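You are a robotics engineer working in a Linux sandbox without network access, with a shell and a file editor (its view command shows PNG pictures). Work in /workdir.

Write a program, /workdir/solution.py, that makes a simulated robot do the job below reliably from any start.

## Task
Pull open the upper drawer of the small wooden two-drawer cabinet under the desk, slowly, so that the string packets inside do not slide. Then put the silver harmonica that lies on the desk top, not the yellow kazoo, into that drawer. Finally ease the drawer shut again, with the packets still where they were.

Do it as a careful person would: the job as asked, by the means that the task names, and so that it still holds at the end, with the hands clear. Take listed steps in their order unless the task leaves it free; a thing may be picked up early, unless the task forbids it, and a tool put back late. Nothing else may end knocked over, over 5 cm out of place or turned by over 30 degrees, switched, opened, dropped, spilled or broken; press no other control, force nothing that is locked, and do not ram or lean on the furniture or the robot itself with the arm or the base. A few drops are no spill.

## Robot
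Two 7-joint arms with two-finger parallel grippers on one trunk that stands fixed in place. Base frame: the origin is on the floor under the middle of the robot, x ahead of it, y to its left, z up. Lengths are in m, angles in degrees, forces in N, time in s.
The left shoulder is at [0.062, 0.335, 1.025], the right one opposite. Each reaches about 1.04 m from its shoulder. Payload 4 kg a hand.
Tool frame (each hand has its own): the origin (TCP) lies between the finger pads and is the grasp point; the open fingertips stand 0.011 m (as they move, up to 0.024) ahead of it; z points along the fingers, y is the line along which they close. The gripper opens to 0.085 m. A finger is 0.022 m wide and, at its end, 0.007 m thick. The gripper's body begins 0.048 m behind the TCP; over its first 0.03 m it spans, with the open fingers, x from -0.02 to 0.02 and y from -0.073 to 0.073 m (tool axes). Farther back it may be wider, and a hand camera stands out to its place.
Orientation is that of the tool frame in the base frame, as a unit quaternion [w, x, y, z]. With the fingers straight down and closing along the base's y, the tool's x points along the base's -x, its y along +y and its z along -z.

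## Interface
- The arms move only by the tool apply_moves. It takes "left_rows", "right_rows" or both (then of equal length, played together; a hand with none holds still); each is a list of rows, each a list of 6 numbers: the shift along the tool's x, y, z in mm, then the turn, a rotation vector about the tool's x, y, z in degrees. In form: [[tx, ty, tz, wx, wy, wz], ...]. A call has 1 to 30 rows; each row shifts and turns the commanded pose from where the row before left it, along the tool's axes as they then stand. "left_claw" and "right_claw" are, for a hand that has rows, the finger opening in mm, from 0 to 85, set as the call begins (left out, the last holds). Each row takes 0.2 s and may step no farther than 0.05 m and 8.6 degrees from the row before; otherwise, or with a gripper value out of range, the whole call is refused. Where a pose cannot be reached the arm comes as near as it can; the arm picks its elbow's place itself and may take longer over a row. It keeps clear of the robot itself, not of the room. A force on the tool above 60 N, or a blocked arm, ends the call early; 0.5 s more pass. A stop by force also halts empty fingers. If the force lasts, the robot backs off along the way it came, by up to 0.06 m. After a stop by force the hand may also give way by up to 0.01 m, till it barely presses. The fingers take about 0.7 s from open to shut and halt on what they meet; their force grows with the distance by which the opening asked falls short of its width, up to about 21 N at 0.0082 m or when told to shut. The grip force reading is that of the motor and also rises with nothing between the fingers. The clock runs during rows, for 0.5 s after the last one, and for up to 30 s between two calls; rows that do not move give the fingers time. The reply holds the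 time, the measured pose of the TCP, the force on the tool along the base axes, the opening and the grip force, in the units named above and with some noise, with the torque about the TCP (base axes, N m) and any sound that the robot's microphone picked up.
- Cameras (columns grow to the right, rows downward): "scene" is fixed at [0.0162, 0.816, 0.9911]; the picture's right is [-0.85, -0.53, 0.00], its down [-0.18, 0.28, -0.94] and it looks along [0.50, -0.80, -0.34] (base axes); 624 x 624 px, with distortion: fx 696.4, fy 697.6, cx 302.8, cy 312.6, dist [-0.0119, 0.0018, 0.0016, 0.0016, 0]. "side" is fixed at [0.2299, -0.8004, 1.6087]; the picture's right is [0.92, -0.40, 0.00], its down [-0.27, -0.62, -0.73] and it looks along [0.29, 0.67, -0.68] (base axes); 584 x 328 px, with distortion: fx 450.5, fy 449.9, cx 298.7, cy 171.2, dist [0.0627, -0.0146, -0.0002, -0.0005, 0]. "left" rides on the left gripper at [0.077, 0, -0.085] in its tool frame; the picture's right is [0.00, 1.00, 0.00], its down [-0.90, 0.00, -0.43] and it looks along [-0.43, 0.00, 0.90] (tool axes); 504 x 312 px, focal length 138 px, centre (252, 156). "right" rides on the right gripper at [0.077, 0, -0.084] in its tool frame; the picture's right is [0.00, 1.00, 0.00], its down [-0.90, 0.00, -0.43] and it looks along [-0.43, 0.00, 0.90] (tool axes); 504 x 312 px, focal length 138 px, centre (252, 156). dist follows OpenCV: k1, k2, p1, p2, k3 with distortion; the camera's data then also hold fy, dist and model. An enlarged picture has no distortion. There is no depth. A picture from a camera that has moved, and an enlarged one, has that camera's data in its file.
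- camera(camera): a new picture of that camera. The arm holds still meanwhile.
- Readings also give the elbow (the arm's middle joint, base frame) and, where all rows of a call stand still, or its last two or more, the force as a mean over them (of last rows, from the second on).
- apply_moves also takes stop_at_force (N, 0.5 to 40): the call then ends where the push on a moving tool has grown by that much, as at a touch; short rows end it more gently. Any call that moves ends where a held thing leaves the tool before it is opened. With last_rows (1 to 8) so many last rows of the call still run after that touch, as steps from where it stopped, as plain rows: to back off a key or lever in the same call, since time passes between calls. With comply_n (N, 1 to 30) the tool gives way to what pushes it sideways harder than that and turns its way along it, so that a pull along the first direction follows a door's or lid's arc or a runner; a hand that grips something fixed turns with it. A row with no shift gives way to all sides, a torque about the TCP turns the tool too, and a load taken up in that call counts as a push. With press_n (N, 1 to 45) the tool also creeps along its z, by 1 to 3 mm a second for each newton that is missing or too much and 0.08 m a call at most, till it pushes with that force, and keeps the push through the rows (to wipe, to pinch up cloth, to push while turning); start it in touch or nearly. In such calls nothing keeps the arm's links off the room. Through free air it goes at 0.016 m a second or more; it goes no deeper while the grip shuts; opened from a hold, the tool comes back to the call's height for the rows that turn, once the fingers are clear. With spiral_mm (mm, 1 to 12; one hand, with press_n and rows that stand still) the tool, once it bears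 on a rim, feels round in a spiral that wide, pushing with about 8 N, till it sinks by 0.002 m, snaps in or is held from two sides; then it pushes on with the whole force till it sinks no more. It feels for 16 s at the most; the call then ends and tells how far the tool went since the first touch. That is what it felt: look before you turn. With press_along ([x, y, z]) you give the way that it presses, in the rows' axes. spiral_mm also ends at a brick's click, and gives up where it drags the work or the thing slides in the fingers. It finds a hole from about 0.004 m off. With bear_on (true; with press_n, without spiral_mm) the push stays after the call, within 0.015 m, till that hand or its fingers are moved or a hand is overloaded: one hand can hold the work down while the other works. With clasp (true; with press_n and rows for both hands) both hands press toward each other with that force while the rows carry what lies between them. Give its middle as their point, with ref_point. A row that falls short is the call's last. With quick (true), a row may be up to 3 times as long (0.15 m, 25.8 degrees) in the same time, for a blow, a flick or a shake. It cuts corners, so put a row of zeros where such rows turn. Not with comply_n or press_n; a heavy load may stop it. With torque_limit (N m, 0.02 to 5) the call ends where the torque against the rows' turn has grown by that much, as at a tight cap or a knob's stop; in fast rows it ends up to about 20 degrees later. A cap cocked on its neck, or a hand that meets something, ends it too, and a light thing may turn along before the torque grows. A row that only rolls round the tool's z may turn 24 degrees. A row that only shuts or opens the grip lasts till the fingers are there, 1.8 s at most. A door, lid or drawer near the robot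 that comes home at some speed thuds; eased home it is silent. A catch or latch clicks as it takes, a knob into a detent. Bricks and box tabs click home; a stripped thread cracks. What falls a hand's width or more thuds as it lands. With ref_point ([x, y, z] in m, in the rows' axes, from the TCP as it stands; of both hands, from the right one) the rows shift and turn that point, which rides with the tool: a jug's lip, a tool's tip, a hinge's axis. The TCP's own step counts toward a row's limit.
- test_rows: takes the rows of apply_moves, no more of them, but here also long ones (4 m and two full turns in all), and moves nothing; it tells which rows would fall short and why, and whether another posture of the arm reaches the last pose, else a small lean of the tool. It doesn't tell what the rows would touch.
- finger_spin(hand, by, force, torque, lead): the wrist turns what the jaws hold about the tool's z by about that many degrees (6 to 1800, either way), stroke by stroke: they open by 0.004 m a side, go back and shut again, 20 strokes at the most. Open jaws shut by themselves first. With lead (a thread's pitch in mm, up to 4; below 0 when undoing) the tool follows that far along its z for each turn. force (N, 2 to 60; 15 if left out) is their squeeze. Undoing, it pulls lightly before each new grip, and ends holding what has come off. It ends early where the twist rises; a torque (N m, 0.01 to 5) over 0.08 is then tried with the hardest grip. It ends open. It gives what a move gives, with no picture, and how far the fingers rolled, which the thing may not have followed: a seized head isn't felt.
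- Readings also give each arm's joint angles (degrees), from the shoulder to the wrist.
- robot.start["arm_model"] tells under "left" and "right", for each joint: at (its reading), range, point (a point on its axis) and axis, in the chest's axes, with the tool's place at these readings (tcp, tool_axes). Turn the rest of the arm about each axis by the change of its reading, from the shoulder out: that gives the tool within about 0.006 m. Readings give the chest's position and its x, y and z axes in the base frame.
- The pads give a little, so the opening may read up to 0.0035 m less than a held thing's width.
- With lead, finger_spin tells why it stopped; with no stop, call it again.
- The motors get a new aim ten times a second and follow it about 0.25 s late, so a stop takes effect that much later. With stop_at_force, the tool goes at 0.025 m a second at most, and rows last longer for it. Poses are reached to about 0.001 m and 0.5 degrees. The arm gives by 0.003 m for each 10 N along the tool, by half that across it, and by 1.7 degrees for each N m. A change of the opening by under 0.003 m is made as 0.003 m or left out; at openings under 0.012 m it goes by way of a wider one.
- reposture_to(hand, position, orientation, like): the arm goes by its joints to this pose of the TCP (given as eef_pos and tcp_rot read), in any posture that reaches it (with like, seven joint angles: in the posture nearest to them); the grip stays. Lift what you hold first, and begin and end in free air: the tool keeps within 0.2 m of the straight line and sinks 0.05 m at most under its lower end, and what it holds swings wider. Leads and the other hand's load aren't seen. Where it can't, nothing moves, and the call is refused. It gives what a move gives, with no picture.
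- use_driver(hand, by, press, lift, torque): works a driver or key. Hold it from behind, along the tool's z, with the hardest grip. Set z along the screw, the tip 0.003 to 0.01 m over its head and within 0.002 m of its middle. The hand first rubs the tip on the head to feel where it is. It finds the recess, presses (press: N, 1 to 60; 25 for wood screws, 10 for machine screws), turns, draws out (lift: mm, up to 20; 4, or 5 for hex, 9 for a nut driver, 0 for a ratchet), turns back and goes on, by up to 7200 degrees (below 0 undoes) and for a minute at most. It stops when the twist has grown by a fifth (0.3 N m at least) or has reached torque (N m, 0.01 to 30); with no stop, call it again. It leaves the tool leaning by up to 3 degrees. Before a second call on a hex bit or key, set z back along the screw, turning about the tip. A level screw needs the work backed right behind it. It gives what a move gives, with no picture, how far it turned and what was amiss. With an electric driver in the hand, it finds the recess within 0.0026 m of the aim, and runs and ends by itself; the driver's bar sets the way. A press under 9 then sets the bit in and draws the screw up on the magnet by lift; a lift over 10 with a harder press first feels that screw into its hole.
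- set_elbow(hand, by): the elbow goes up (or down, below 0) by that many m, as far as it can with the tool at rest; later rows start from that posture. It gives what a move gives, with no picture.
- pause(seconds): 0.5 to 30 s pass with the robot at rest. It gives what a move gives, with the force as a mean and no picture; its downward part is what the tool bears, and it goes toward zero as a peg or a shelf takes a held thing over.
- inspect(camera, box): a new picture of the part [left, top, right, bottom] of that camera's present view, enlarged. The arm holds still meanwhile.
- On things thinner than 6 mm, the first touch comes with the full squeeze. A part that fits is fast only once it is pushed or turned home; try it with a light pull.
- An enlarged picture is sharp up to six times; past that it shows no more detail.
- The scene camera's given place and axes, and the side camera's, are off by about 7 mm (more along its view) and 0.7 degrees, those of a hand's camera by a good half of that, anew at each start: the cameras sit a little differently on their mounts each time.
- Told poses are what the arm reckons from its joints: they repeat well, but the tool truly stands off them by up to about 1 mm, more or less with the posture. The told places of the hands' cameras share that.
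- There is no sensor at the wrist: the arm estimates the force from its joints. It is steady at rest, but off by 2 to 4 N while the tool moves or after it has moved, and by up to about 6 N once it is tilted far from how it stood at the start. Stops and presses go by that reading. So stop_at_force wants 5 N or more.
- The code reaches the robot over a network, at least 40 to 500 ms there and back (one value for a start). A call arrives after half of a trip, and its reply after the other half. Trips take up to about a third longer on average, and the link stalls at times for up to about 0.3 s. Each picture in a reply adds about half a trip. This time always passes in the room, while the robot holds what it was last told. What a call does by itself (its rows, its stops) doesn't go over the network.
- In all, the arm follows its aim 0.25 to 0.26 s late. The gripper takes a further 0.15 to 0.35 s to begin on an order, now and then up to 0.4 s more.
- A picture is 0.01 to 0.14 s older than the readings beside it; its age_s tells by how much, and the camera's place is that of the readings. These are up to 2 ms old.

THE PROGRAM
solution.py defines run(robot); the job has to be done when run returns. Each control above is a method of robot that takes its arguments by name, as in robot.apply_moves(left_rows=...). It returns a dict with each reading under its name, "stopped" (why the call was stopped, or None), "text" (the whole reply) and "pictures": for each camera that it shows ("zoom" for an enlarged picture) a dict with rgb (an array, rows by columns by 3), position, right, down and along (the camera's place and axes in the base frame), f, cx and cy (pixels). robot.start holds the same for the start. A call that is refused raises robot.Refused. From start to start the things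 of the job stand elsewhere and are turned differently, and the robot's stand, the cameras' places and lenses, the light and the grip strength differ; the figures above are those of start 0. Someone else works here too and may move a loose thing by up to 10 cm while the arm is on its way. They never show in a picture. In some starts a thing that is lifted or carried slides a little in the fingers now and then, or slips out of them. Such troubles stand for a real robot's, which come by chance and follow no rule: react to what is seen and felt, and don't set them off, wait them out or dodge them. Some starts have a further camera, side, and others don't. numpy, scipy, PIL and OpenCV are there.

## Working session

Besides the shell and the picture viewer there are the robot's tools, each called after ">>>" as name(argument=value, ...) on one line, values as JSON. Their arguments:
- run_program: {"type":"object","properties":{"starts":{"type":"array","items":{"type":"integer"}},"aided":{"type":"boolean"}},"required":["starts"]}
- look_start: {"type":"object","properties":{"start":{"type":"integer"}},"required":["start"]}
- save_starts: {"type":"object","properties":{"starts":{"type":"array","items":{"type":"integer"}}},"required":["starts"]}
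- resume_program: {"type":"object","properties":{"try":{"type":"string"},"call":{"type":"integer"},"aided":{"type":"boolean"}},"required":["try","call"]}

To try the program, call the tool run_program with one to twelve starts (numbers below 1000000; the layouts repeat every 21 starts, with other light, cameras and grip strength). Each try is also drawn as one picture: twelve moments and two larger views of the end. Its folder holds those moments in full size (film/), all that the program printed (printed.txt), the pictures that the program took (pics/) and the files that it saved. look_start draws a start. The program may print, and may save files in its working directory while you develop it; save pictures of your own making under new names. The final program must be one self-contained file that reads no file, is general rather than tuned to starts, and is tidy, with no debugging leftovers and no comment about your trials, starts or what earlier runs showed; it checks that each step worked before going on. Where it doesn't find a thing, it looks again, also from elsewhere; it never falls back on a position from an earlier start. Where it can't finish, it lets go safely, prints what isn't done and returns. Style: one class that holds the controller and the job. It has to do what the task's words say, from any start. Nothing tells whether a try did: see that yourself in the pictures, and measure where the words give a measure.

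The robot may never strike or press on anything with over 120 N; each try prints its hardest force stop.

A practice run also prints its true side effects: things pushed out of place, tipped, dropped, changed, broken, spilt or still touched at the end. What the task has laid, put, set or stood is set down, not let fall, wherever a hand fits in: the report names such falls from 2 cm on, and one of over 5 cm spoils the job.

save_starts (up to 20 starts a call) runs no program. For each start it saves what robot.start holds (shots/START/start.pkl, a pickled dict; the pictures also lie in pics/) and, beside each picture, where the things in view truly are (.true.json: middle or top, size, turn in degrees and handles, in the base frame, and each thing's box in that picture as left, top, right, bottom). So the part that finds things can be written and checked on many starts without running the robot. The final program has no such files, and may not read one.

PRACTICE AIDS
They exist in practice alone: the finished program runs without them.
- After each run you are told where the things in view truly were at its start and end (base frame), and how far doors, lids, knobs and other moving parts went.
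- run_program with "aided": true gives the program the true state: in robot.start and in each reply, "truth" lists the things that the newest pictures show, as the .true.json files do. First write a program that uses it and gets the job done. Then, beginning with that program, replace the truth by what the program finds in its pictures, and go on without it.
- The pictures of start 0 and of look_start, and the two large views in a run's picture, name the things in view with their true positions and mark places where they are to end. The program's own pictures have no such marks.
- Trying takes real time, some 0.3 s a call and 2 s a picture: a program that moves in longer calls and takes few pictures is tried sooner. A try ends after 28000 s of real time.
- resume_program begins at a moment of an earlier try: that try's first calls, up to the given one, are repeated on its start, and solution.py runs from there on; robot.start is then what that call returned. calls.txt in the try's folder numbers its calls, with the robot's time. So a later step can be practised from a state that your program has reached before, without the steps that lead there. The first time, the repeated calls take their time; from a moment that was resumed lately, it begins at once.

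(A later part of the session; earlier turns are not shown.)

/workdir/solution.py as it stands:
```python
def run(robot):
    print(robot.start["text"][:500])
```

>>> resume_program(try="032_start115", call=39)

```text
start 115: the program ran to its end; ended at 95 s after 0 calls; force stops 0; side effects: harmonica is still touched; pedestal top is still touched; picture: runs/033_start115/film.png
truly, at the start (base frame, m): top pedestal drawer middle [0.928, 0.321, 0.411], slid to 0.0 (shut 0.0, open 0.38); harmonica middle [0.822, 0.08, 0.709], turned 153.0 degrees
truly, at the end (base frame, m): top pedestal drawer middle [0.673, 0.067, 0.411], slid to 0.3602 (shut 0.0, open 0.38); harmonica middle [0.89, 0.072, 0.71], turned 154.0 degrees; pedestal top top [0.699, 0.092, 0.378], turned -45.0 degrees; string packet middle [0.692, 0.197, 0.393], turned -45.0 degrees; string packet middle [0.784, 0.105, 0.393], turned -43.0 degrees; string packet middle [0.784, 0.289, 0.393], turned -47.0 degrees; string packet middle [0.876, 0.197, 0.393], turned -47.0 degrees; drawer lock thumb turn middle [0.67, -0.19, 0.495], turned to -0.0 degrees (shut 0.0, open 90.0); kazoo middle [1.092, -0.046, 0.711], turned -45.0 degrees; string packet middle [0.692, 0.197, 0.387], turned -48.0 degrees; string packet middle [0.692, 0.197, 0.381], turned -45.0 degrees; string packet middle [0.876, 0.197, 0.387], turned -45.0 degrees; string packet middle [0.784, 0.289, 0.387], turned -44.0 degrees; string packet middle [0.784, 0.289, 0.381], turned -42.0 degrees
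truly, parts that move: top pedestal drawer slides from 0 (shut) to 380 (open) mm: 0 at the start, 0 to 360.2 on the way, 360.2 at the end; drawer lock thumb turn turns from 0 (shut) to 90 (open) degrees: -0 at the start, -0 to -0 on the way, -0 at the end; bottom pedestal drawer slides from 0 (shut) to 380 (open) mm: 0 at the start, 0 to 0 on the way, 0 at the end
time: 94.4
left_eef_pos: [0.8864, 0.075, 0.7289]
left_tcp_rot: [0.07, 0.926, -0.213, 0.303]
left_contact_force: [0.6, -1.0, 1.9]
left_mean force: [0.8, -1.01, 1.39]
left_wrist_torque: [0.09, 0.18, 0.07]
left_gripper_width: 0.0269
left_gripper_force: 44.9
left_joint angles: [19.5, 76.0, 15.3, 43.0, -38.7, 29.5, 34.2]
left_elbow: [0.447, 0.1991, 1.125]
right_eef_pos: [0.5123, -0.0883, 0.4716]
right_tcp_rot: [-0.414, 0.815, -0.351, 0.204]
right_contact_force: [-0.3, 2.0, 2.4]
right_mean force: [-0.
```

>>> resume_program(try="032_start115", call=40)

```text
start 115: the program ran to its end; ended at 97 s after 0 calls; force stops 0; side effects: harmonica is still touched; pedestal top is still touched; picture: runs/034_start115/film.png
truly, at the start (base frame, m): top pedestal drawer middle [0.928, 0.321, 0.411], slid to 0.0 (shut 0.0, open 0.38); harmonica middle [0.822, 0.08, 0.709], turned 153.0 degrees
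truly, at the end (base frame, m): top pedestal drawer middle [0.673, 0.067, 0.411], slid to 0.3602 (shut 0.0, open 0.38); harmonica middle [0.89, 0.072, 0.754], turned 154.0 degrees; pedestal top top [0.699, 0.092, 0.378], turned -45.0 degrees; string packet middle [0.692, 0.197, 0.393], turned -45.0 degrees; string packet middle [0.784, 0.105, 0.393], turned -43.0 degrees; string packet middle [0.784, 0.289, 0.393], turned -47.0 degrees; string packet middle [0.876, 0.197, 0.393], turned -47.0 degrees; drawer lock thumb turn middle [0.67, -0.19, 0.495], turned to -0.0 degrees (shut 0.0, open 90.0); kazoo middle [1.092, -0.046, 0.711], turned -45.0 degrees; string packet middle [0.784, 0.105, 0.387], turned -44.0 degrees; string packet middle [0.784, 0.105, 0.381], turned -49.0 degrees; string packet middle [0.692, 0.197, 0.387], turned -48.0 degrees; string packet middle [0.692, 0.197, 0.381], turned -45.0 degrees; string packet middle [0.876, 0.197, 0.387], turned -45.0 degrees
truly, parts that move: top pedestal drawer slides from 0 (shut) to 380 (open) mm: 0 at the start, 0 to 360.2 on the way, 360.2 at the end; drawer lock thumb turn turns from 0 (shut) to 90 (open) degrees: -0 at the start, -0 to -0 on the way, -0 at the end
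time: 97.0
left_eef_pos: [0.8866, 0.0746, 0.773]
left_tcp_rot: [0.07, 0.926, -0.213, 0.303]
left_contact_force: [-0.1, -1.1, 0.3]
left_wrist_torque: [0.28, 0.18, -0.07]
left_gripper_width: 0.0269
left_gripper_force: 44.9
left_joint angles: [19.9, 72.1, 16.5, 43.5, -37.3, 32.9, 32.1]
left_elbow: [0.4392, 0.199, 1.152]
right_eef_pos: [0.5123, -0.0882, 0.4716]
right_tcp_rot: [-0.414, 0.815, -0.351, 0.204]
right_contact_force: [-0.9, 2.9, 2.4]
right_wrist_torque: [-0.26, -0.25, 0.13]
right_gripper_w
```

```bash
cd /workdir; cp dev/job.py solution.py; md5sum solution.py
```

```text
5a8c3d69ebdbf7b11d5d96eebbc03f17  solution.py
```

```bash
cd /workdir && cmp dev/job.py solution.py && md5sum solution.py && wc -l solution.py && cat solution.py | head -400
```

```text
5a8c3d69ebdbf7b11d5d96eebbc03f17  solution.py
1041 solution.py
"""Open the cabinet's upper drawer, lay the harmonica in it and ease it shut.

One hand works the drawer and keeps hold of its handle; the other looks about
and carries the harmonica. Things are found with the hands' cameras, by matching
their known shapes; the last millimetres of each approach are covered by feel.

A frame is (x, y, heading in degrees) on the floor. Places in a frame are
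(right, inward, up) in metres, with inward along the heading, and a box is a
low and a high corner. A tool pose is a position and a matrix whose columns
are the tool's axes.
"""
import itertools

import cv2
import numpy as np
from scipy import ndimage, optimize
from scipy.spatial.transform import Rotation

HANDS = ("left", "right")
UP = np.array([0.0, 0.0, 1.0])
BASE = np.zeros(3)
PIXEL = 0.002                       # of a view from above

# The robot.
ROW_TIME = 0.2
WRIST_TO_TCP = 0.3095
REACH = 0.726                       # shoulder to wrist, with the elbow still a little bent
WIDE, AJAR = 0.085, 0.036           # finger openings
TOUCH = 6                           # N
SWING_HEIGHT = 0.9                  # where an arm has room to change its posture

# The furniture. The cabinet's frame is at the middle of its front, the desk's at its corner.
CABINET = ((-0.21, 0.0, 0.045), (0.21, 0.55, 0.538))
DESK = ((-0.005, -0.015, 0.0), (1.2, 0.6, 0.70))
DESK_TOP = DESK[1][2]
DESK_FLARE = 0.08                   # its front edge runs aslant
DESK_WINDOW = ((0.0, 0.55), (-0.04, 0.45))              # the part of it that the arms reach
DESK_VIEWS = ((0.2, 0.03), (0.15, 0.25), (0.4, 0.0))    # where to aim the camera, from the cabinet
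CARRY_HEIGHT = DESK_TOP + 0.072
OUTSIDE = -0.2                      # this far before the cabinet a hand passes the desk's edge

# The drawer, in the frame of its front.
BAR = np.array([0.0, -0.031, 0.465])    # the middle of the handle
BITE = 0.006                            # how far the bar lies ahead of the TCP
PULLING_ARM = ((-0.15, -0.5, 0.0), (0.15, -0.03, 1.0))
DRAWER_FLOOR = 0.378
DRAWER_INSIDE = ((-0.18, 0.18), (0.027, 0.5))
DRAWER_WALLS = (((-0.21, 0.0, 0.0), (0.21, 0.018, 0.513)), ((-0.19, 0.0, 0.0), (0.19, 0.027, 0.48)),
                ((-0.19, 0.0, 0.0), (-0.18, 0.5, 0.48)), ((0.18, 0.0, 0.0), (0.19, 0.5, 0.48)))
OVER_WALLS = 0.13                       # a hand this much higher than its place in the drawer is clear of it
PULL = 0.36                             # a little short of the runners' end
SLOW, CREEP = 0.045, 0.0025             # m/s

# The things.
HARMONICA = ((-0.0135, -0.05, 0.0), (0.0135, 0.05, 0.019))
HARMONICA_WIDTH = 2 * HARMONICA[1][0]
KAZOO = ((-0.012, -0.055, 0.0), (0.012, 0.055, 0.023))          # with its cap
KAZOO_BODY = ((-0.009, -0.055, 0.0), (0.009, 0.055, 0.012))     # the yellow part
PACKETS_TOP = DRAWER_FLOOR + 0.018
LIFT = 0.045                                                    # takes the fingers clear of them


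class HarmonicaJob:
    """The controller, the vision and the steps of the job."""

    def __init__(self, robot):
        self.robot = robot
        self.state = dict(robot.start)
        self.arms = robot.start["arm_model"]
        self.cabinet = self.desk = self.kazoo = None    # frames
        self.doubted = None                             # the frame at which a grip was last called off
        self.travel = 0.0                               # how far the drawer stands open
        self.puller = self.carrier = None               # the hands for the drawer and the harmonica
        self.pulling_axes = self.shut_position = None   # the puller's pose on the shut drawer
        self.on_handle = self.holding = False
        self.drawer_view = None                         # the open drawer before the harmonica goes in
        self.packets = []                               # boxes
        self.flaws = set()

    # ---------------------------------------------------------------- geometry

    @staticmethod
    def axes_of(frame):
        """The frame's right, inward and up as columns."""
        cos, sin = np.cos(np.radians(frame[2])), np.sin(np.radians(frame[2]))
        return np.array([[sin, cos, 0.0], [-cos, sin, 0.0], UP])

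    def place(self, frame, points):
        """Base coordinates of places given in a frame."""
        return np.asarray(points) @ self.axes_of(frame).T + [frame[0], frame[1], 0.0]

    def local(self, frame, points):
        """Places in a frame of points given in base coordinates."""
        return (np.asarray(points) - [frame[0], frame[1], 0.0]) @ self.axes_of(frame)

    def shifted(self, frame, right, inward, turn=0.0):
        return np.array([*self.place(frame, [right, inward, 0.0])[:2], frame[2] + turn])

    def grid(self, frame, rights, inwards, height):
        """A level grid of points, indexed by right and inward."""
        return self.place(frame, np.stack(np.broadcast_arrays(rights[:, None], inwards, height), -1))

    @staticmethod
    def near(frame, other, distance):
        return other is not None and np.linalg.norm((frame - other)[:2]) < distance

    @staticmethod
    def at_height(point, height):
        return np.array([point[0], point[1], height])

    @staticmethod
    def pointing(heading, pitch):
        """Tool axes with the fingers along a heading, pitched down, and the camera above them."""
        return Rotation.from_euler("ZYZ", [heading, 90 + pitch, 180], degrees=True).as_matrix()

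    @staticmethod
    def level(axes):
        """The level direction in which the fingers of such a tool point."""
        return np.cross(UP, axes[:, 1])

    @property
    def front(self):
        """The frame of the drawer's front."""
        return self.shifted(self.cabinet, 0.0, -self.travel)

    # ---------------------------------------------------------------- the robot's shape and reach

    @staticmethod
    def fingertip(opening):
        """How far the fingertips stand ahead of the TCP."""
        return 0.0235 - 0.013 * (opening / WIDE) ** 2.7

    def tip_depth(self, axes, opening):
        """How far the fingers' lowest edge lies under the TCP."""
        return -self.fingertip(opening) * axes[2, 2] + 0.011 * abs(axes[2, 0])

    def hand_shape(self, opening):
        """Balls (x, y, z, radius) in tool axes: those that the hand's camera sees, and the others."""
        half, tip = opening / 2, self.fingertip(opening)
        chain = np.array([[0.006, half + 0.003, tip - 0.005, 0.005],
                          [0.004, half + 0.007, tip - 0.035, 0.009],
                          [0.005, half + 0.023, tip - 0.05, 0.009],
                          [0.005, 0.0555 + 0.14 * half, -0.063 - 0.58 * half, 0.009]])
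        finger = np.vstack([np.linspace(a, b, 3, endpoint=False) for a, b in zip(chain, chain[1:])] + [chain[-1]])
        knuckle = np.linspace([0.012, half, -0.03, 0.005], [0.012, 0.016, -0.068, 0.005], 4)
        finger = np.vstack([finger, finger * [-1, 1, 1, 1], knuckle])
        bulk = np.array([[0.0, 0.01 + half / 2, -0.056, 0.02],
                         [0.078, 0.022, -0.092, 0.025],
                         [0.058, 0.025, -0.145, 0.025]])
        wrist = [[0.0, 0.0, -z, 0.047] for z in np.arange(0.12, 0.36, 0.04)]
        mirror = [1, -1, 1, 1]
        return (np.vstack([finger, finger * mirror, [0.0, 0.0, -0.08, 0.028]]),
                np.vstack([bulk, bulk * mirror, wrist, [0.0, 0.0, -0.08, 0.042], [-0.042, 0.0, -0.095, 0.022]]))

    def gap(self, points, box):
        """Distance of points from a box (frame, low corner, high corner)."""
        frame, low, high = box
        places = self.local(frame, points)
        return np.linalg.norm(places - np.clip(places, low, high), axis=-1)

    def clearance(self, positions, axes, balls, boxes):
        """For each position of the tool, the least gap between its balls and the boxes."""
        centres = positions[:, None] + balls[:, :3] @ axes.T
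        gaps = [(self.gap(centres, box) - balls[:, 3]).min(axis=1) for box in boxes]
        return np.min([np.ones(len(positions)), *gaps], axis=0)

    def from_chest(self, points):
        return self.state["chest position"] + np.asarray(points) @ np.array(self.state["chest axes"])

    def shoulder(self, hand):
        return self.from_chest(self.arms[hand]["point"][1])

    def bearing(self, hand, point):
        """The heading from a shoulder to a point."""
        x, y = np.subtract(point[:2], self.shoulder(hand)[:2])
        return np.degrees(np.arctan2(y, x))

    def stretch(self, hand, positions, axes):
        """The distance from shoulder to wrist that the tool needs at each position."""
        return np.linalg.norm(positions - WRIST_TO_TCP * axes[:, 2] - self.shoulder(hand), axis=-1)

    def tool_at(self, hand, joints):
        """The tool pose that joint angles give."""
        arm = self.arms[hand]
        position, axes = np.array(arm["tcp"]), np.array(arm["tool_axes"]).T
        for angle, pivot, axis in reversed(list(zip(np.subtract(joints, arm["at"]), arm["point"], arm["axis"]))):
            turn = Rotation.from_rotvec(np.multiply(axis, angle), degrees=True).as_matrix()
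            position, axes = turn @ (position - pivot) + pivot, turn @ axes
        return self.from_chest(position), np.array(self.state["chest axes"]).T @ axes

    def posture(self, hand, position, axes):
        """Joint angles that reach a pose with the elbow up and the wrist little twisted."""
        def error(joints):
            reached, reached_axes = self.tool_at(hand, joints)
            turn = Rotation.from_matrix(reached_axes @ axes.T).as_rotvec()
            return np.r_[reached - position, 0.3 * turn, 1e-3 * joints[2], 1e-5 * joints[[4, 6]]]

        low, high = np.transpose(self.arms[hand]["range"])
        guesses = ([-self.bearing(hand, position), 45.0, 0.0, 100.0, 0.0, bend, 0.0] for bend in (-45.0, 45.0))
        fits = (optimize.least_squares(error, guess, bounds=(low + 5, high - 5), x_scale=30, max_nfev=60)
                for guess in guesses)
        return min(fits, key=lambda fit: fit.cost).x

    # ---------------------------------------------------------------- moving

    def call(self, control, **arguments):
        reply = getattr(self.robot, control)(**arguments)
        self.state.update(reply)
        return reply

    def pose(self, hand):
        w, x, y, z = self.state[hand + "_tcp_rot"]
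        return np.array(self.state[hand + "_eef_pos"]), Rotation.from_quat([x, y, z, w]).as_matrix()

    def opening(self, hand):
        return self.state[hand + "_gripper_width"]

    def move(self, hand, position, axes=None, speed=0.15, opening=None, **options):
        """Move in a straight line, easing in and out. Returns why the robot stopped early, if it did."""
        if opening is not None:
            options[hand + "_claw"] = 1000 * opening
        axes = self.pose(hand)[1] if axes is None else axes

        def way():
            start, start_axes = self.pose(hand)
            return start_axes.T @ (position - start), Rotation.from_matrix(start_axes.T @ axes).as_rotvec()

        shift, turn = way()
        seconds = np.pi / 2 * max(np.linalg.norm(shift) / speed, np.degrees(np.linalg.norm(turn)) / 40)
        pieces = int(seconds / (28 * ROW_TIME)) + 1
        count = int(seconds / pieces / ROW_TIME) + 2
        for remaining in range(pieces, 0, -1):
            shift, turn = way()
            eased = (1 - np.cos(np.linspace(0, np.pi, count + 1))) / 2 / remaining
            rows = [[*Rotation.from_rotvec(-done * turn).apply(1000 * step * shift).tolist(),
                     *np.degrees(step * turn).tolist()] for done, step in zip(eased, np.diff(eased))]
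            stopped = self.call("apply_moves", **{hand + "_rows": rows}, **options)["stopped"]
            if stopped:
                return stopped
        return None

    def check_arrival(self, hand, position, stopped):
        miss = np.linalg.norm(self.pose(hand)[0] - position)
        if miss > 0.012:
            raise RuntimeError(f"the {hand} hand ended {miss:.3f} m short of its goal ({stopped or 'out of reach'})")

    def go(self, hand, position, axes=None, **options):
        """A move through free air, which has to arrive."""
        self.check_arrival(hand, position, self.move(hand, position, axes, **options))

    def feel(self, hand, position, force=TOUCH, speed=0.025):
        """A slow move that ends at a touch. Returns whether it was stopped."""
        return bool(self.move(hand, position, speed=speed, stop_at_force=force))

    def swing(self, hand, position, axes):
        """Change the arm's posture high above the furniture, then come straight down to a pose."""
        here = self.pose(hand)[0]
        if here[2] < SWING_HEIGHT - 0.03:
            self.go(hand, self.at_height(here, SWING_HEIGHT))
        above = self.at_height(position, max(position[2], SWING_HEIGHT))
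        x, y, z, w = Rotation.from_matrix(axes).as_quat().tolist()
        try:
            stopped = self.call("reposture_to", hand=hand, position=above.tolist(), orientation=[w, x, y, z],
                                like=self.posture(hand, above, axes).tolist())["stopped"]
        except self.robot.Refused:
            stopped = self.move(hand, above, axes)
        self.check_arrival(hand, above, stopped)
        if position[2] < SWING_HEIGHT:
            self.go(hand, position, axes, speed=0.2)

    def fly(self, hand, position, axes, opening=None):
        """Move above the furniture: in a straight line if the arm's posture allows, else by a swing."""
        self.move(hand, position, axes, speed=0.2, opening=opening)
        reached, reached_axes = self.pose(hand)
        if np.linalg.norm(reached - position) > 0.01 or np.abs(reached_axes - axes).max() > 0.05:
            self.swing(hand, position, axes)

    def set_fingers(self, hand, opening):
        """Open or shut the fingers and wait for them."""
        self.call("apply_moves", **{hand + "_rows": [[0.0] * 6] * 6, hand + "_claw": 1000 * opening})

    # ---------------------------------------------------------------- pictures

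    def look(self, hand):
        """A new picture from a hand's camera, with a mask of what its own fingers leave clear."""
        return self.masked(hand, self.call("camera", camera=hand)["pictures"][hand])

    def look_closer(self, hand, picture, point, size):
        """An enlarged picture of the surroundings of a point that lies in the hand's present view."""
        shape = np.array(picture["rgb"].shape[1::-1])
        share = np.clip(size * picture["f"] / np.linalg.norm(point - picture["position"]) / shape[1], 1 / 6, 1)
        corner = np.clip(self.project(picture, point) - share * shape / 2, 0, (1 - share) * shape)
        box = [int(pixel) for pixel in (*corner, *(corner + share * shape))]
        return self.masked(hand, self.call("inspect", camera=hand, box=box)["pictures"]["zoom"])

    def masked(self, hand, picture):
        position, axes = self.pose(hand)
        balls = self.hand_shape(self.opening(hand))[0]
        centres = position + balls[:, :3] @ axes.T - picture["position"]
        rows, columns = np.indices(picture["rgb"].shape[:2])[..., None] + 0.5
        rays = ((columns - picture["cx"]) * picture["right"] + (rows - picture["cy"]) * picture["down"]
                + picture["f"] * picture["along"])
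        rays /= np.linalg.norm(rays, axis=-1, keepdims=True)
        grazing = np.sqrt((centres ** 2).sum(axis=1) - (balls[:, 3] + 0.007) ** 2)
        return dict(picture, clear=(rays @ centres.T < grazing).all(axis=-1).astype(np.uint8))

    @staticmethod
    def project(picture, points):
        """Columns and rows of base points; those behind the camera fall outside the picture."""
        rays = points - picture["position"]
        depth = np.maximum(rays @ picture["along"], 1e-4)
        return (picture["cx"] + picture["f"] * (rays @ picture["right"]) / depth,
                picture["cy"] + picture["f"] * (rays @ picture["down"]) / depth)

    def sample(self, picture, image, points):
        """Values at base points of an image made from the picture."""
        columns, rows = self.project(picture, points)
        return ndimage.map_coordinates(image, [rows - 0.5, columns - 0.5], order=1, mode="nearest")

    @staticmethod
    def colours(rgb):
        """Red, green and blue, slightly smoothed."""
        return cv2.GaussianBlur(rgb.astype(np.float32), (0, 0), 1.0).transpose(2, 0, 1) + 5

    @staticmethod
    def filled(rgb, known):
        """A picture whose unknown pixels are replaced by the nearest known ones."""
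        return rgb[tuple(ndimage.distance_transform_edt(~known, return_distances=False, return_indices=True))]

    def flatten(self, picture, corner, right, down, size, step):
        """The part of a plane that begins at the corner, as a camera facing it would show it."""
        along, offset = np.cross(right, down), corner - picture["position"]
        across, downward = ((np.arange(round(length / step)) + 0.5) * step for length in size)
        points = corner + across[:, None] * right + downward[:, None, None] * down
        columns, rows = (np.float32(pixels - 0.5) for pixels in self.project(picture, points))
        return dict(rgb=cv2.remap(picture["rgb"], columns, rows, cv2.INTER_LINEAR, borderMode=cv2.BORDER_REPLICATE),
                    clear=cv2.remap(picture["clear"], columns, rows, cv2.INTER_NEAREST),
                    position=picture["position"], right=right, down=down, along=along,
                    f=offset @ along / step, cx=-(offset @ right) / step, cy=-(offset @ down) / step)

    def from_above(self, picture, frame, window, height):
        """A level window in a frame, seen from above with inward at the top."""
        (left, right), (near, far) = window
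        axes = self.axes_of(frame)
        return self.flatten(picture, self.place(frame, [left, far, height]), axes[:, 0], -axes[:, 1],
                            (right - left, far - near), PIXEL)

    @staticmethod
    def box_edges(box, inset, axes):
        """Points on those edges of a shrunk box that run along the given axes."""
        spans = list(zip(np.add(box[0], inset), np.subtract(box[1], inset)))
        return [point for axis in axes for point in itertools.product(
            *(np.linspace(*span, 15)[1::2] if k == axis else span for k, span in enumerate(spans)))]

    @staticmethod
    def contrast(inner, outer):
        """Probe points and weights that take the mean at the outer points from that at the inner ones."""
        weights = np.r_[np.full(len(inner), 1 / len(inner)), np.full(len(outer), -1 / len(outer))]
        return np.array([*inner, *outer]), weights

    def match(self, views, probes, frame, window, turns, step, count=1):
        """Where probes agree best with the views, as a list of (score, frame), best first.

        views are (picture, feature image) pairs; probes(margin) gives points and their
        weights. The window and the turns are searched on a grid, then the best are refined.
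        """
        def feature(points):
            return sum(self.sample(picture, image, points) for picture, image in views) / len(views)

        def cost(free, points, weights):
            return -feature(self.place(self.shifted(frame, *free), points)) @ weights

        points, weights = probes(1.2 * step)
        pad = int(np.hypot(points[:, 0], points[:, 1]).max() / step) + 2
        rights, inwards = (np.arange(low - pad * step, high + (pad + 0.5) * step, step) for low, high in window)
        heights = points[:, 2].round(6)
        maps = {z: feature(self.grid(frame, rights, inwards, z)) for z in set(heights)}
        scores = np.zeros((len(turns), len(rights) - 2 * pad, len(inwards) - 2 * pad), np.float32)
        for score, turn in zip(scores, turns):
            cells = np.rint(self.place((0, 0, 90 + turn), points)[:, :2] / step).astype(int) + pad
            for (i, j), z, weight in zip(cells, heights, weights.tolist()):
                score += weight * maps[z][i:i + score.shape[0], j:j + score.shape[1]]
        peaks = np.argwhere(scores == ndimage.maximum_filter(scores, size=(9, 13, 13)))
        found = []
        for k, i, j in peaks[np.argsort(-scores[tuple(peaks.T)])[:count]]:
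            free = np.array([rights[i + pad], inwards[j + pad], turns[k]])[:3 if len(turns) > 1 else 2]
            for margin in (step, 0.5 * step):
                simplex = np.vstack([free, free + np.diag([margin, margin, 2.0][:len(free)])])
                free = optimize.minimize(cost, free, probes(margin), method="Nelder-Mead",
                                         options=dict(initial_simplex=simplex, xatol=0.01, fatol=1e-3)).x
            found.append((-cost(free, *probes(step)), self.shifted(frame, *free)))
        return sorted(found, key=lambda entry: -entry[0])

    # ---------------------------------------------------------------- finding things

    def cabinets_in(self, pictures):
        """Frames in which a wooden box of the cabinet's size stands out from the floor, best first."""
        def outline(inset):
            return [point for point in self.box_edges(CABINET, inset, (0, 1, 2)) if point[1] < CABINET[1][1] - 0.02]
```

>>> run_program(starts=[121,122,124,125,126,127,128,129,130,132,143,145])

```text
start 121: the program ran to its end; ended at 193 s after 81 calls; force stops 0; side effects: none; picture: runs/035_start121/film.png
truly, at the start (base frame, m): top pedestal drawer middle [0.893, 0.357, 0.411], slid to 0.0 (shut 0.0, open 0.38); harmonica middle [0.868, 0.142, 0.709], turned -73.0 degrees
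truly, at the end (base frame, m): top pedestal drawer middle [0.893, 0.357, 0.411], slid to 0.0 (shut 0.0, open 0.38); harmonica middle [0.821, 0.466, 0.387], turned 76.0 degrees; string packet middle [0.821, 0.325, 0.393], turned -45.0 degrees; string packet middle [0.913, 0.233, 0.393], turned -43.0 degrees; string packet middle [0.913, 0.416, 0.393], turned -47.0 degrees; string packet middle [1.005, 0.325, 0.393], turned -47.0 degrees; drawer lock thumb turn middle [0.89, 0.1, 0.495], turned to -0.0 degrees (shut 0.0, open 90.0); string packet middle [0.821, 0.325, 0.387], turned -48.0 degrees; string packet middle [0.913, 0.233, 0.387], turned -44.0 degrees; string packet middle [0.913, 0.233, 0.381], turned -49.0 degrees
truly, parts that move: top pedestal drawer slides from 0 (shut) to 380 (open) mm: 0 at the start, 0 to 362.8 on the way, 0 at the end; drawer lock thumb turn turns from 0 (shut) to 90 (open) degrees: -0 at the start, -0 to -0 on the way, -0 at the end; bottom pedestal drawer slides from 0 (shut) to 380 (open) mm: 0 at the start, 0 to 0 on the way, 0 at the end
The harmonica lies in the drawer and the drawer is shut.

start 122: the program ran to its end; ended at 154 s after 54 calls; force stops 0; side effects: none; picture: runs/035_start122/film.png
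truly, at the start (base frame, m): top pedestal drawer middle [0.857, 0.322, 0.411], slid to 0.0 (shut 0.0, open 0.38); harmonica middle [0.805, 0.115, 0.709], turned -108.0 degrees
truly, at the end (base frame, m): top pedestal drawer middle [0.857, 0.322, 0.411], slid to -0.0 (shut 0.0, open 0.38); harmonica middle [0.837, 0.289, 0.387], turned 135.0 degrees; string packet middle [0.859, 0.435, 0.393], turned -45.0 degrees; string packet middle [0.951, 0.343, 0.393], turned -43.0 degrees; string packet middle [0.951, 0.527, 0.393], turned -47.0 degrees; string packet middle [1.043, 0.435, 0.393], turned -47.0 degrees; drawer lock thumb turn middle [0.854, 0.065, 0.495], turned to -0.0 degrees (shut 0.0, open 90.0)
truly, parts that move: top pedestal drawer slides from 0 (shut) to 380 (open) mm: 0 at the start, 0 to 360.1 on the way, -0 at the end; drawer lock thumb turn turns from 0 (shut) to 90 (open) degrees: -0 at the start, -0 to -0 on the way, -0 at the end; bottom pedestal drawer slides from 0 (shut) to 380 (open) mm: 0 at the start, 0 to 0 on the way, 0 at the end
The harmonica lies in the drawer and the drawer is shut.

start 124: the program ran to its end; ended at 148 s after 54 calls; force stops 0; side effects: none; picture: runs/035_start124/film.png
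truly, at the start (base frame, m): top pedestal drawer middle [0.857, 0.251, 0.411], slid to 0.0 (shut 0.0, open 0.38); harmonica middle [0.842, 0.087, 0.709], turned 178.0 degrees
truly, at the end (base frame, m): top pedestal drawer middle [0.857, 0.251, 0.411], slid to 0.0 (shut 0.0, open 0.38); harmonica middle [0.832, 0.212, 0.387], turned 135.0 degrees; string packet middle [0.853, 0.358, 0.393], turned -45.0 degrees; string packet middle [0.945, 0.266, 0.393], turned -43.0 degrees; string packet middle [0.945, 0.45, 0.393], turned -47.0 degrees; string packet middle [1.037, 0.358, 0.393], turned -47.0 degrees; drawer lock thumb turn middle [0.854, -0.006, 0.495], turned to -0.0 degrees (shut 0.0, open 90.0); metronome weight middle [0.521, 0.776, 0.918], slid to 0.0399 (shut 0.0, open 0.08); metronome arm middle [0.523, 0.778, 0.892], turned to 0.0 degrees (shut -25.0, open 25.0)
truly, parts that move: top pedestal drawer slides from 0 (shut) to 380 (open) mm: 0 at the start, 0 to 360.8 on the way, 0 at the end; metronome weight slides from 0 (shut) to 80 (open) mm: 39.9 at the start, 39.9 to 39.9 on the way, 39.9 at the end; metronome arm turns from -25 (shut) to 25 (open) degrees: 0 at the start, 0 to 0 on the way, 0 at the end; drawer lock thumb turn turns from 0 (shut) to 90 (open) degrees: -0 at the start, -0 to -0 on the way, -0 at the end; bottom pedestal drawer slides from 0 (shut) to 380 (open) mm: 0 at the start, 0 to 0 on the way, 0 at the end
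The harmonica lies in the drawer and the drawer is shut.

start 125: the program ran to its end; ended at 172 s after 57 calls; force stops 0; side effects: none; picture: runs/035_start125/film.png
truly, at the start (base frame, m): top pedestal drawer middle [0.857, 0.322, 0.411], slid to 0.0 (shut 0.0, open 0.38); harmonica middle [0.819, -0.001, 0.709], turned -19.0 degrees
truly, at the end (base frame, m): top pedestal drawer middle [0.857, 0.322, 0.411], slid to 0.0 (shut 0.0, open 0.38); harmonica middle [0.784, 0.254, 0.387], turned -76.0 degrees; string packet middle [0.809, 0.386, 0.393], turned -45.0 degrees; string packet middle [0.901, 0.294, 0.393], turned -43.0 degrees; string packet middle [0.901, 0.478, 0.393], turned -47.0 degrees; string packet middle [0.993, 0.386, 0.393], turned -47.0 degrees; drawer lock thumb turn middle [0.854, 0.065, 0.495], turned to -0.0 degrees (shut 0.0, open 90.0)
truly, parts that move: top pedestal drawer slides from 0 (shut) to 380 (open) mm: 0 at the start, 0 to 360.5 on the way, 0 at the end; drawer lock thumb turn turns from 0 (shut) to 90 (open) degrees: -0 at the start, -0 to -0 on the way, -0 at the end; bottom pedestal drawer slides from 0 (shut) to 380 (open) mm: 0 at the start, 0 to 0 on the way, 0 at the end
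The harmonica lies in the drawer and the drawer is shut.

start 126: the program ran to its end; ended at 158 s after 54 calls; force stops 0; side effects: none; picture: runs/035_start126/film.png
truly, at the start (base frame, m): top pedestal drawer middle [0.786, 0.322, 0.411], slid to 0.0 (shut 0.0, open 0.38); harmonica middle [0.934, 0.029, 0.709], turned -159.0 degrees
truly, at the end (base frame, m): top pedestal drawer middle [0.786, 0.322, 0.411], slid to -0.0 (shut 0.0, open 0.38); harmonica middle [0.773, 0.264, 0.387], turned 135.0 degrees; string packet middle [0.779, 0.426, 0.393], turned -45.0 degrees; string packet middle [0.871, 0.334, 0.393], turned -43.0 degrees; string packet middle [0.871, 0.518, 0.393], turned -47.0 degrees; string packet middle [0.963, 0.426, 0.393], turned -47.0 degrees; drawer lock thumb turn middle [0.784, 0.065, 0.495], turned to -0.0 degrees (shut 0.0, open 90.0)
truly, parts that move: top pedestal drawer slides from 0 (shut) to 380 (open) mm: 0 at the start, 0 to 361.5 on the way, -0 at the end; drawer lock thumb turn turns from 0 (shut) to 90 (open) degrees: -0 at the start, -0 to -0 on the way, -0 at the end; bottom pedestal drawer slides from 0 (shut) to 380 (open) mm: 0 at the start, 0 to 0 on the way, 0 at the end
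The harmonica lies in the drawer and the drawer is shut.

start 127: the program ran to its end; ended at 171 s after 68 calls; force stops 0; side effects: none; picture: runs/035_start127/film.png
truly, at the start (base frame, m): top pedestal drawer middle [0.893, 0.357, 0.411], slid to 0.0 (shut 0.0, open 0.38); harmonica middle [0.939, 0.17, 0.709], turned 153.0 degrees
truly, at the end (base frame, m): top pedestal drawer middle [0.893, 0.357, 0.411], slid to -0.0 (shut 0.0, open 0.38); harmonica middle [0.833, 0.459, 0.387], turned -104.0 degrees; string packet middle [0.836, 0.31, 0.393], turned -45.0 degrees; string packet middle [0.928, 0.218, 0.393], turned -43.0 degrees; string packet middle [0.928, 0.402, 0.393], turned -47.0 degrees; string packet middle [1.02, 0.31, 0.393], turned -47.0 degrees; drawer lock thumb turn middle [0.89, 0.1, 0.495], turned to -0.0 degrees (shut 0.0, open 90.0); string packet middle [0.836, 0.31, 0.387], turned -48.0 degrees; string packet middle [0.928, 0.218, 0.387], turned -44.0 degrees; string packet middle [0.927, 0.218, 0.381], turned -48.0 degrees
truly, parts that move: top pedestal drawer slides from 0 (shut) to 380 (open) mm: 0 at the start, 0 to 361 on the way, -0 at the end; drawer lock thumb turn turns from 0 (shut) to 90 (open) degrees: -0 at the start, -0 to -0 on the way, -0 at the end; bottom pedestal drawer slides from 0 (shut) to 380 (open) mm: 0 at the start, 0 to 0 on the way, 0 at the end
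The harmonica lies in the drawer and the drawer is shut.

start 128: the program ran to its end; ended at 177 s after 65 calls; force stops 0; side effects: none; picture: runs/035_start128/film.png
truly, at the start (base frame, m): top pedestal drawer middle [0.857, 0.392, 0.411], slid to 0.0 (shut 0.0, open 0.38); harmonica middle [0.952, -0.051, 0.709], turned -33.0 degrees
truly, at the end (base frame, m): top pedestal drawer middle [0.857, 0.392, 0.411], slid to -0.0 (shut 0.0, open 0.38); harmonica middle [0.822, 0.352, 0.387], turned -46.0 degrees; string packet middle [0.849, 0.496, 0.393], turned -45.0 degrees; string packet middle [0.941, 0.404, 0.393], turned -43.0 degrees; string packet middle [0.941, 0.588, 0.393], turned -47.0 degrees; string packet middle [1.033, 0.496, 0.393], turned -47.0 degrees; drawer lock thumb turn middle [0.854, 0.136, 0.495], turned to -0.0 degrees (shut 0.0, open 90.0)
truly, parts that move: top pedestal drawer slides from 0 (shut) to 380 (open) mm: 0 at the start, 0 to 360.4 on the way, -0 at the end; drawer lock thumb turn turns from 0 (shut) to 90 (open) degrees: -0 at the start, -0 to -0 on the way, -0 at the end; bottom pedestal drawer slides from 0 (shut) to 380 (open) mm: 0 at the start, 0 to 0 on the way, 0 at the end
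The harmonica lies in the drawer and the drawer is shut.

start 129: the program ran to its end; ended at 188 s after 71 calls; force stops 0; side effects: none; picture: runs/035_start129/film.png
truly, at the start (base frame, m): top pedestal drawer middle [0.786, 0.322, 0.411], slid to 0.0 (shut 0.0, open 0.38); harmonica middle [0.758, 0.055, 0.709], turned 44.0 degrees
truly, at the end (base frame, m): top pedestal drawer middle [0.786, 0.322, 0.411], slid to -0.0 (shut 0.0, open 0.38); harmonica middle [0.731, 0.271, 0.391], turned -59.0 degrees; string packet middle [0.757, 0.404, 0.393], turned -45.0 degrees; string packet middle [0.849, 0.312, 0.393], turned -43.0 degrees; string packet middle [0.849, 0.496, 0.393], turned -47.0 degrees; string packet middle [0.941, 0.404, 0.393], turned -47.0 degrees; drawer lock thumb turn middle [0.784, 0.065, 0.495], turned to -0.0 degrees (shut 0.0, open 90.0)
truly, parts that move: top pedestal drawer slides from 0 (shut) to 380 (open) mm: 0 at the start, 0 to 361.4 on the way, -0 at the end; drawer lock thumb turn turns from 0 (shut) to 90 (open) degrees: -0 at the start, -0 to -0 on the way, -0 at the end; bottom pedestal drawer slides from 0 (shut) to 380 (open) mm: 0 at the start, 0 to 0 on the way, 0 at the end
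The harmonica lies in the drawer and the drawer is shut.

start 130: the program ran to its end; ended at 159 s after 54 calls; force stops 0; side effects: none; picture: runs/035_start130/film.png
truly, at the start (base frame, m): top pedestal drawer middle [0.892, 0.357, 0.411], slid to 0.0 (shut 0.0, open 0.38); harmonica middle [0.863, 0.07, 0.709], turned 178.0 degrees
truly, at the end (base frame, m): top pedestal drawer middle [0.892, 0.357, 0.411], slid to -0.0 (shut 0.0, open 0.38); harmonica middle [0.867, 0.329, 0.387], turned 135.0 degrees; string packet middle [0.891, 0.468, 0.393], turned -45.0 degrees; string packet middle [0.983, 0.376, 0.393], turned -43.0 degrees; string packet middle [0.983, 0.56, 0.393], turned -47.0 degrees; string packet middle [1.075, 0.468, 0.393], turned -47.0 degrees; drawer lock thumb turn middle [0.89, 0.101, 0.495], turned to -0.0 degrees (shut 0.0, open 90.0)
truly, parts that move: top pedestal drawer slides from 0 (shut) to 380 (open) mm: 0 at the start, 0 to 362.1 on the way, -0 at the end; drawer lock thumb turn turns from 0 (shut) to 90 (open) degrees: -0 at the start, -0 to -0 on the way, -0 at the end; bottom pedestal drawer slides from 0 (shut) to 380 (open) mm: 0 at the start, 0 to 0 on the way, 0 at the end
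The harmonica lies in the drawer and the drawer is shut.

start 132: the program ran to its end; ended at 190 s after 65 calls; force stops 0; side effects: none; picture: runs/035_start132/film.png
truly, at the start (base frame, m): top pedestal drawer middle [0.822, 0.286, 0.411], slid to 0.0 (shut 0.0, open 0.38); harmonica middle [0.948, 0.006, 0.709], turned -98.0 degrees
truly, at the end (base frame, m): top pedestal drawer middle [0.822, 0.286, 0.411], slid to -0.0 (shut 0.0, open 0.38); harmonica middle [0.778, 0.42, 0.387], turned 75.0 degrees; string packet middle [0.758, 0.246, 0.393], turned -45.0 degrees; string packet middle [0.85, 0.154, 0.393], turned -43.0 degrees; string packet middle [0.85, 0.338, 0.393], turned -47.0 degrees; string packet middle [0.942, 0.246, 0.393], turned -47.0 degrees; drawer lock thumb turn middle [0.819, 0.03, 0.495], turned to -0.0 degrees (shut 0.0, open 90.0); string packet middle [0.758, 0.246, 0.387], turned -48.0 degrees; string packet middle [0.85, 0.154, 0.387], turned -44.0 degrees; string packet middle [0.85, 0.154, 0.381], turned -49.0 degrees
truly, parts that move: top pedestal drawer slides from 0 (shut) to 380 (open) mm: 0 at the start, 0 to 362.7 on the way, -0 at the end; drawer lock thumb turn turns from 0 (shut) to 90 (open) degrees: -0 at the start, -0 to -0 on the way, -0 at the end; bottom pedestal drawer slides from 0 (shut) to 380 (open) mm: 0 at the start, 0 to 0 on the way, 0 at the end
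The harmonica lies in the drawer and the drawer is shut.

start 143: the program ran to its end; ended at 170 s after 68 calls; force stops 0; side effects: none; picture: runs/035_start143/film.png
truly, at the start (base frame, m): top pedestal drawer middle [0.857, 0.321, 0.411], slid to 0.0 (shut 0.0, open 0.38); harmonica middle [0.805, 0.115, 0.709], turned -108.0 degrees
truly, at the end (base frame, m): top pedestal drawer middle [0.857, 0.321, 0.411], slid to 0.0 (shut 0.0, open 0.38); harmonica middle [0.831, 0.294, 0.387], turned 135.0 degrees; string packet middle [0.859, 0.435, 0.393], turned -45.0 degrees; string packet middle [0.951, 0.343, 0.393], turned -43.0 degrees; string packet middle [0.951, 0.527, 0.393], turned -47.0 degrees; string packet middle [1.043, 0.435, 0.393], turned -47.0 degrees; drawer lock thumb turn middle [0.854, 0.065, 0.495], turned to -0.0 degrees (shut 0.0, open 90.0)
truly, parts that move: top pedestal drawer slides from 0 (shut) to 380 (open) mm: 0 at the start, 0 to 357.5 on the way, 0 at the end; drawer lock thumb turn turns from 0 (shut) to 90 (open) degrees: -0 at the start, -0 to -0 on the way, -0 at the end; bottom pedestal drawer slides from 0 (shut) to 380 (open) mm: 0 at the start, 0 to 0 on the way, 0 at the end
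The harmonica lies in the drawer and the drawer is shut.

start 145: the program ran to its end; ended at 226 s after 77 calls; force stops 0; side effects: none; picture: runs/035_start145/film.png
truly, at the start (base frame, m): top pedestal drawer middle [0.857, 0.251, 0.411], slid to 0.0 (shut 0.0, open 0.38); harmonica middle [0.842, 0.087, 0.709], turned 178.0 degrees
truly, at the end (base frame, m): top pedestal drawer middle [0.857, 0.251, 0.411], slid to 0.0 (shut 0.0, open 0.38); harmonica middle [0.838, 0.21, 0.387], turned -45.0 degrees; string packet middle [0.853, 0.358, 0.393], turned -45.0 degrees; string packet middle [0.945, 0.266, 0.393], turned -43.0 degrees; string packet middle [0.945, 0.45, 0.393], turned -47.0 degrees; string packet middle [1.037, 0.358, 0.393], turned -47.0 degrees; drawer lock thumb turn middle [0.854, -0.006, 0.495], turned to -0.0 degrees (shut 0.0, open 90.0); metronome weight middle [0.521, 0.776, 0.918], slid to 0.0399 (shut 0.0, open 0.08); metronome arm middle [0.523, 0.778, 0.892], turned to 0.0 degrees (shut -25.0, open 25.0)
truly, parts that move: top pedestal drawer slides from 0 (shut) to 380 (open) mm: 0 at the start, 0 to 362.5 on the way, 0 at the end; metronome weight slides from 0 (shut) to 80 (open) mm: 39.9 at the start, 39.9 to 39.9 on the way, 39.9 at the end; metronome arm turns from -25 (shut) to 25 (open) degrees: 0 at the start, 0 to 0 on the way, 0 at the end; drawer lock thumb turn turns from 0 (shut) to 90 (open) degrees: -0 at the start, -0 to -0 on the way, -0 at the end; bottom pedestal drawer slides from 0 (shut) to 380 (open) mm: 0 at the start, 0 to 0 on the way, 0 at the end
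The harmonica lies in the drawer and the drawer is shut.
```

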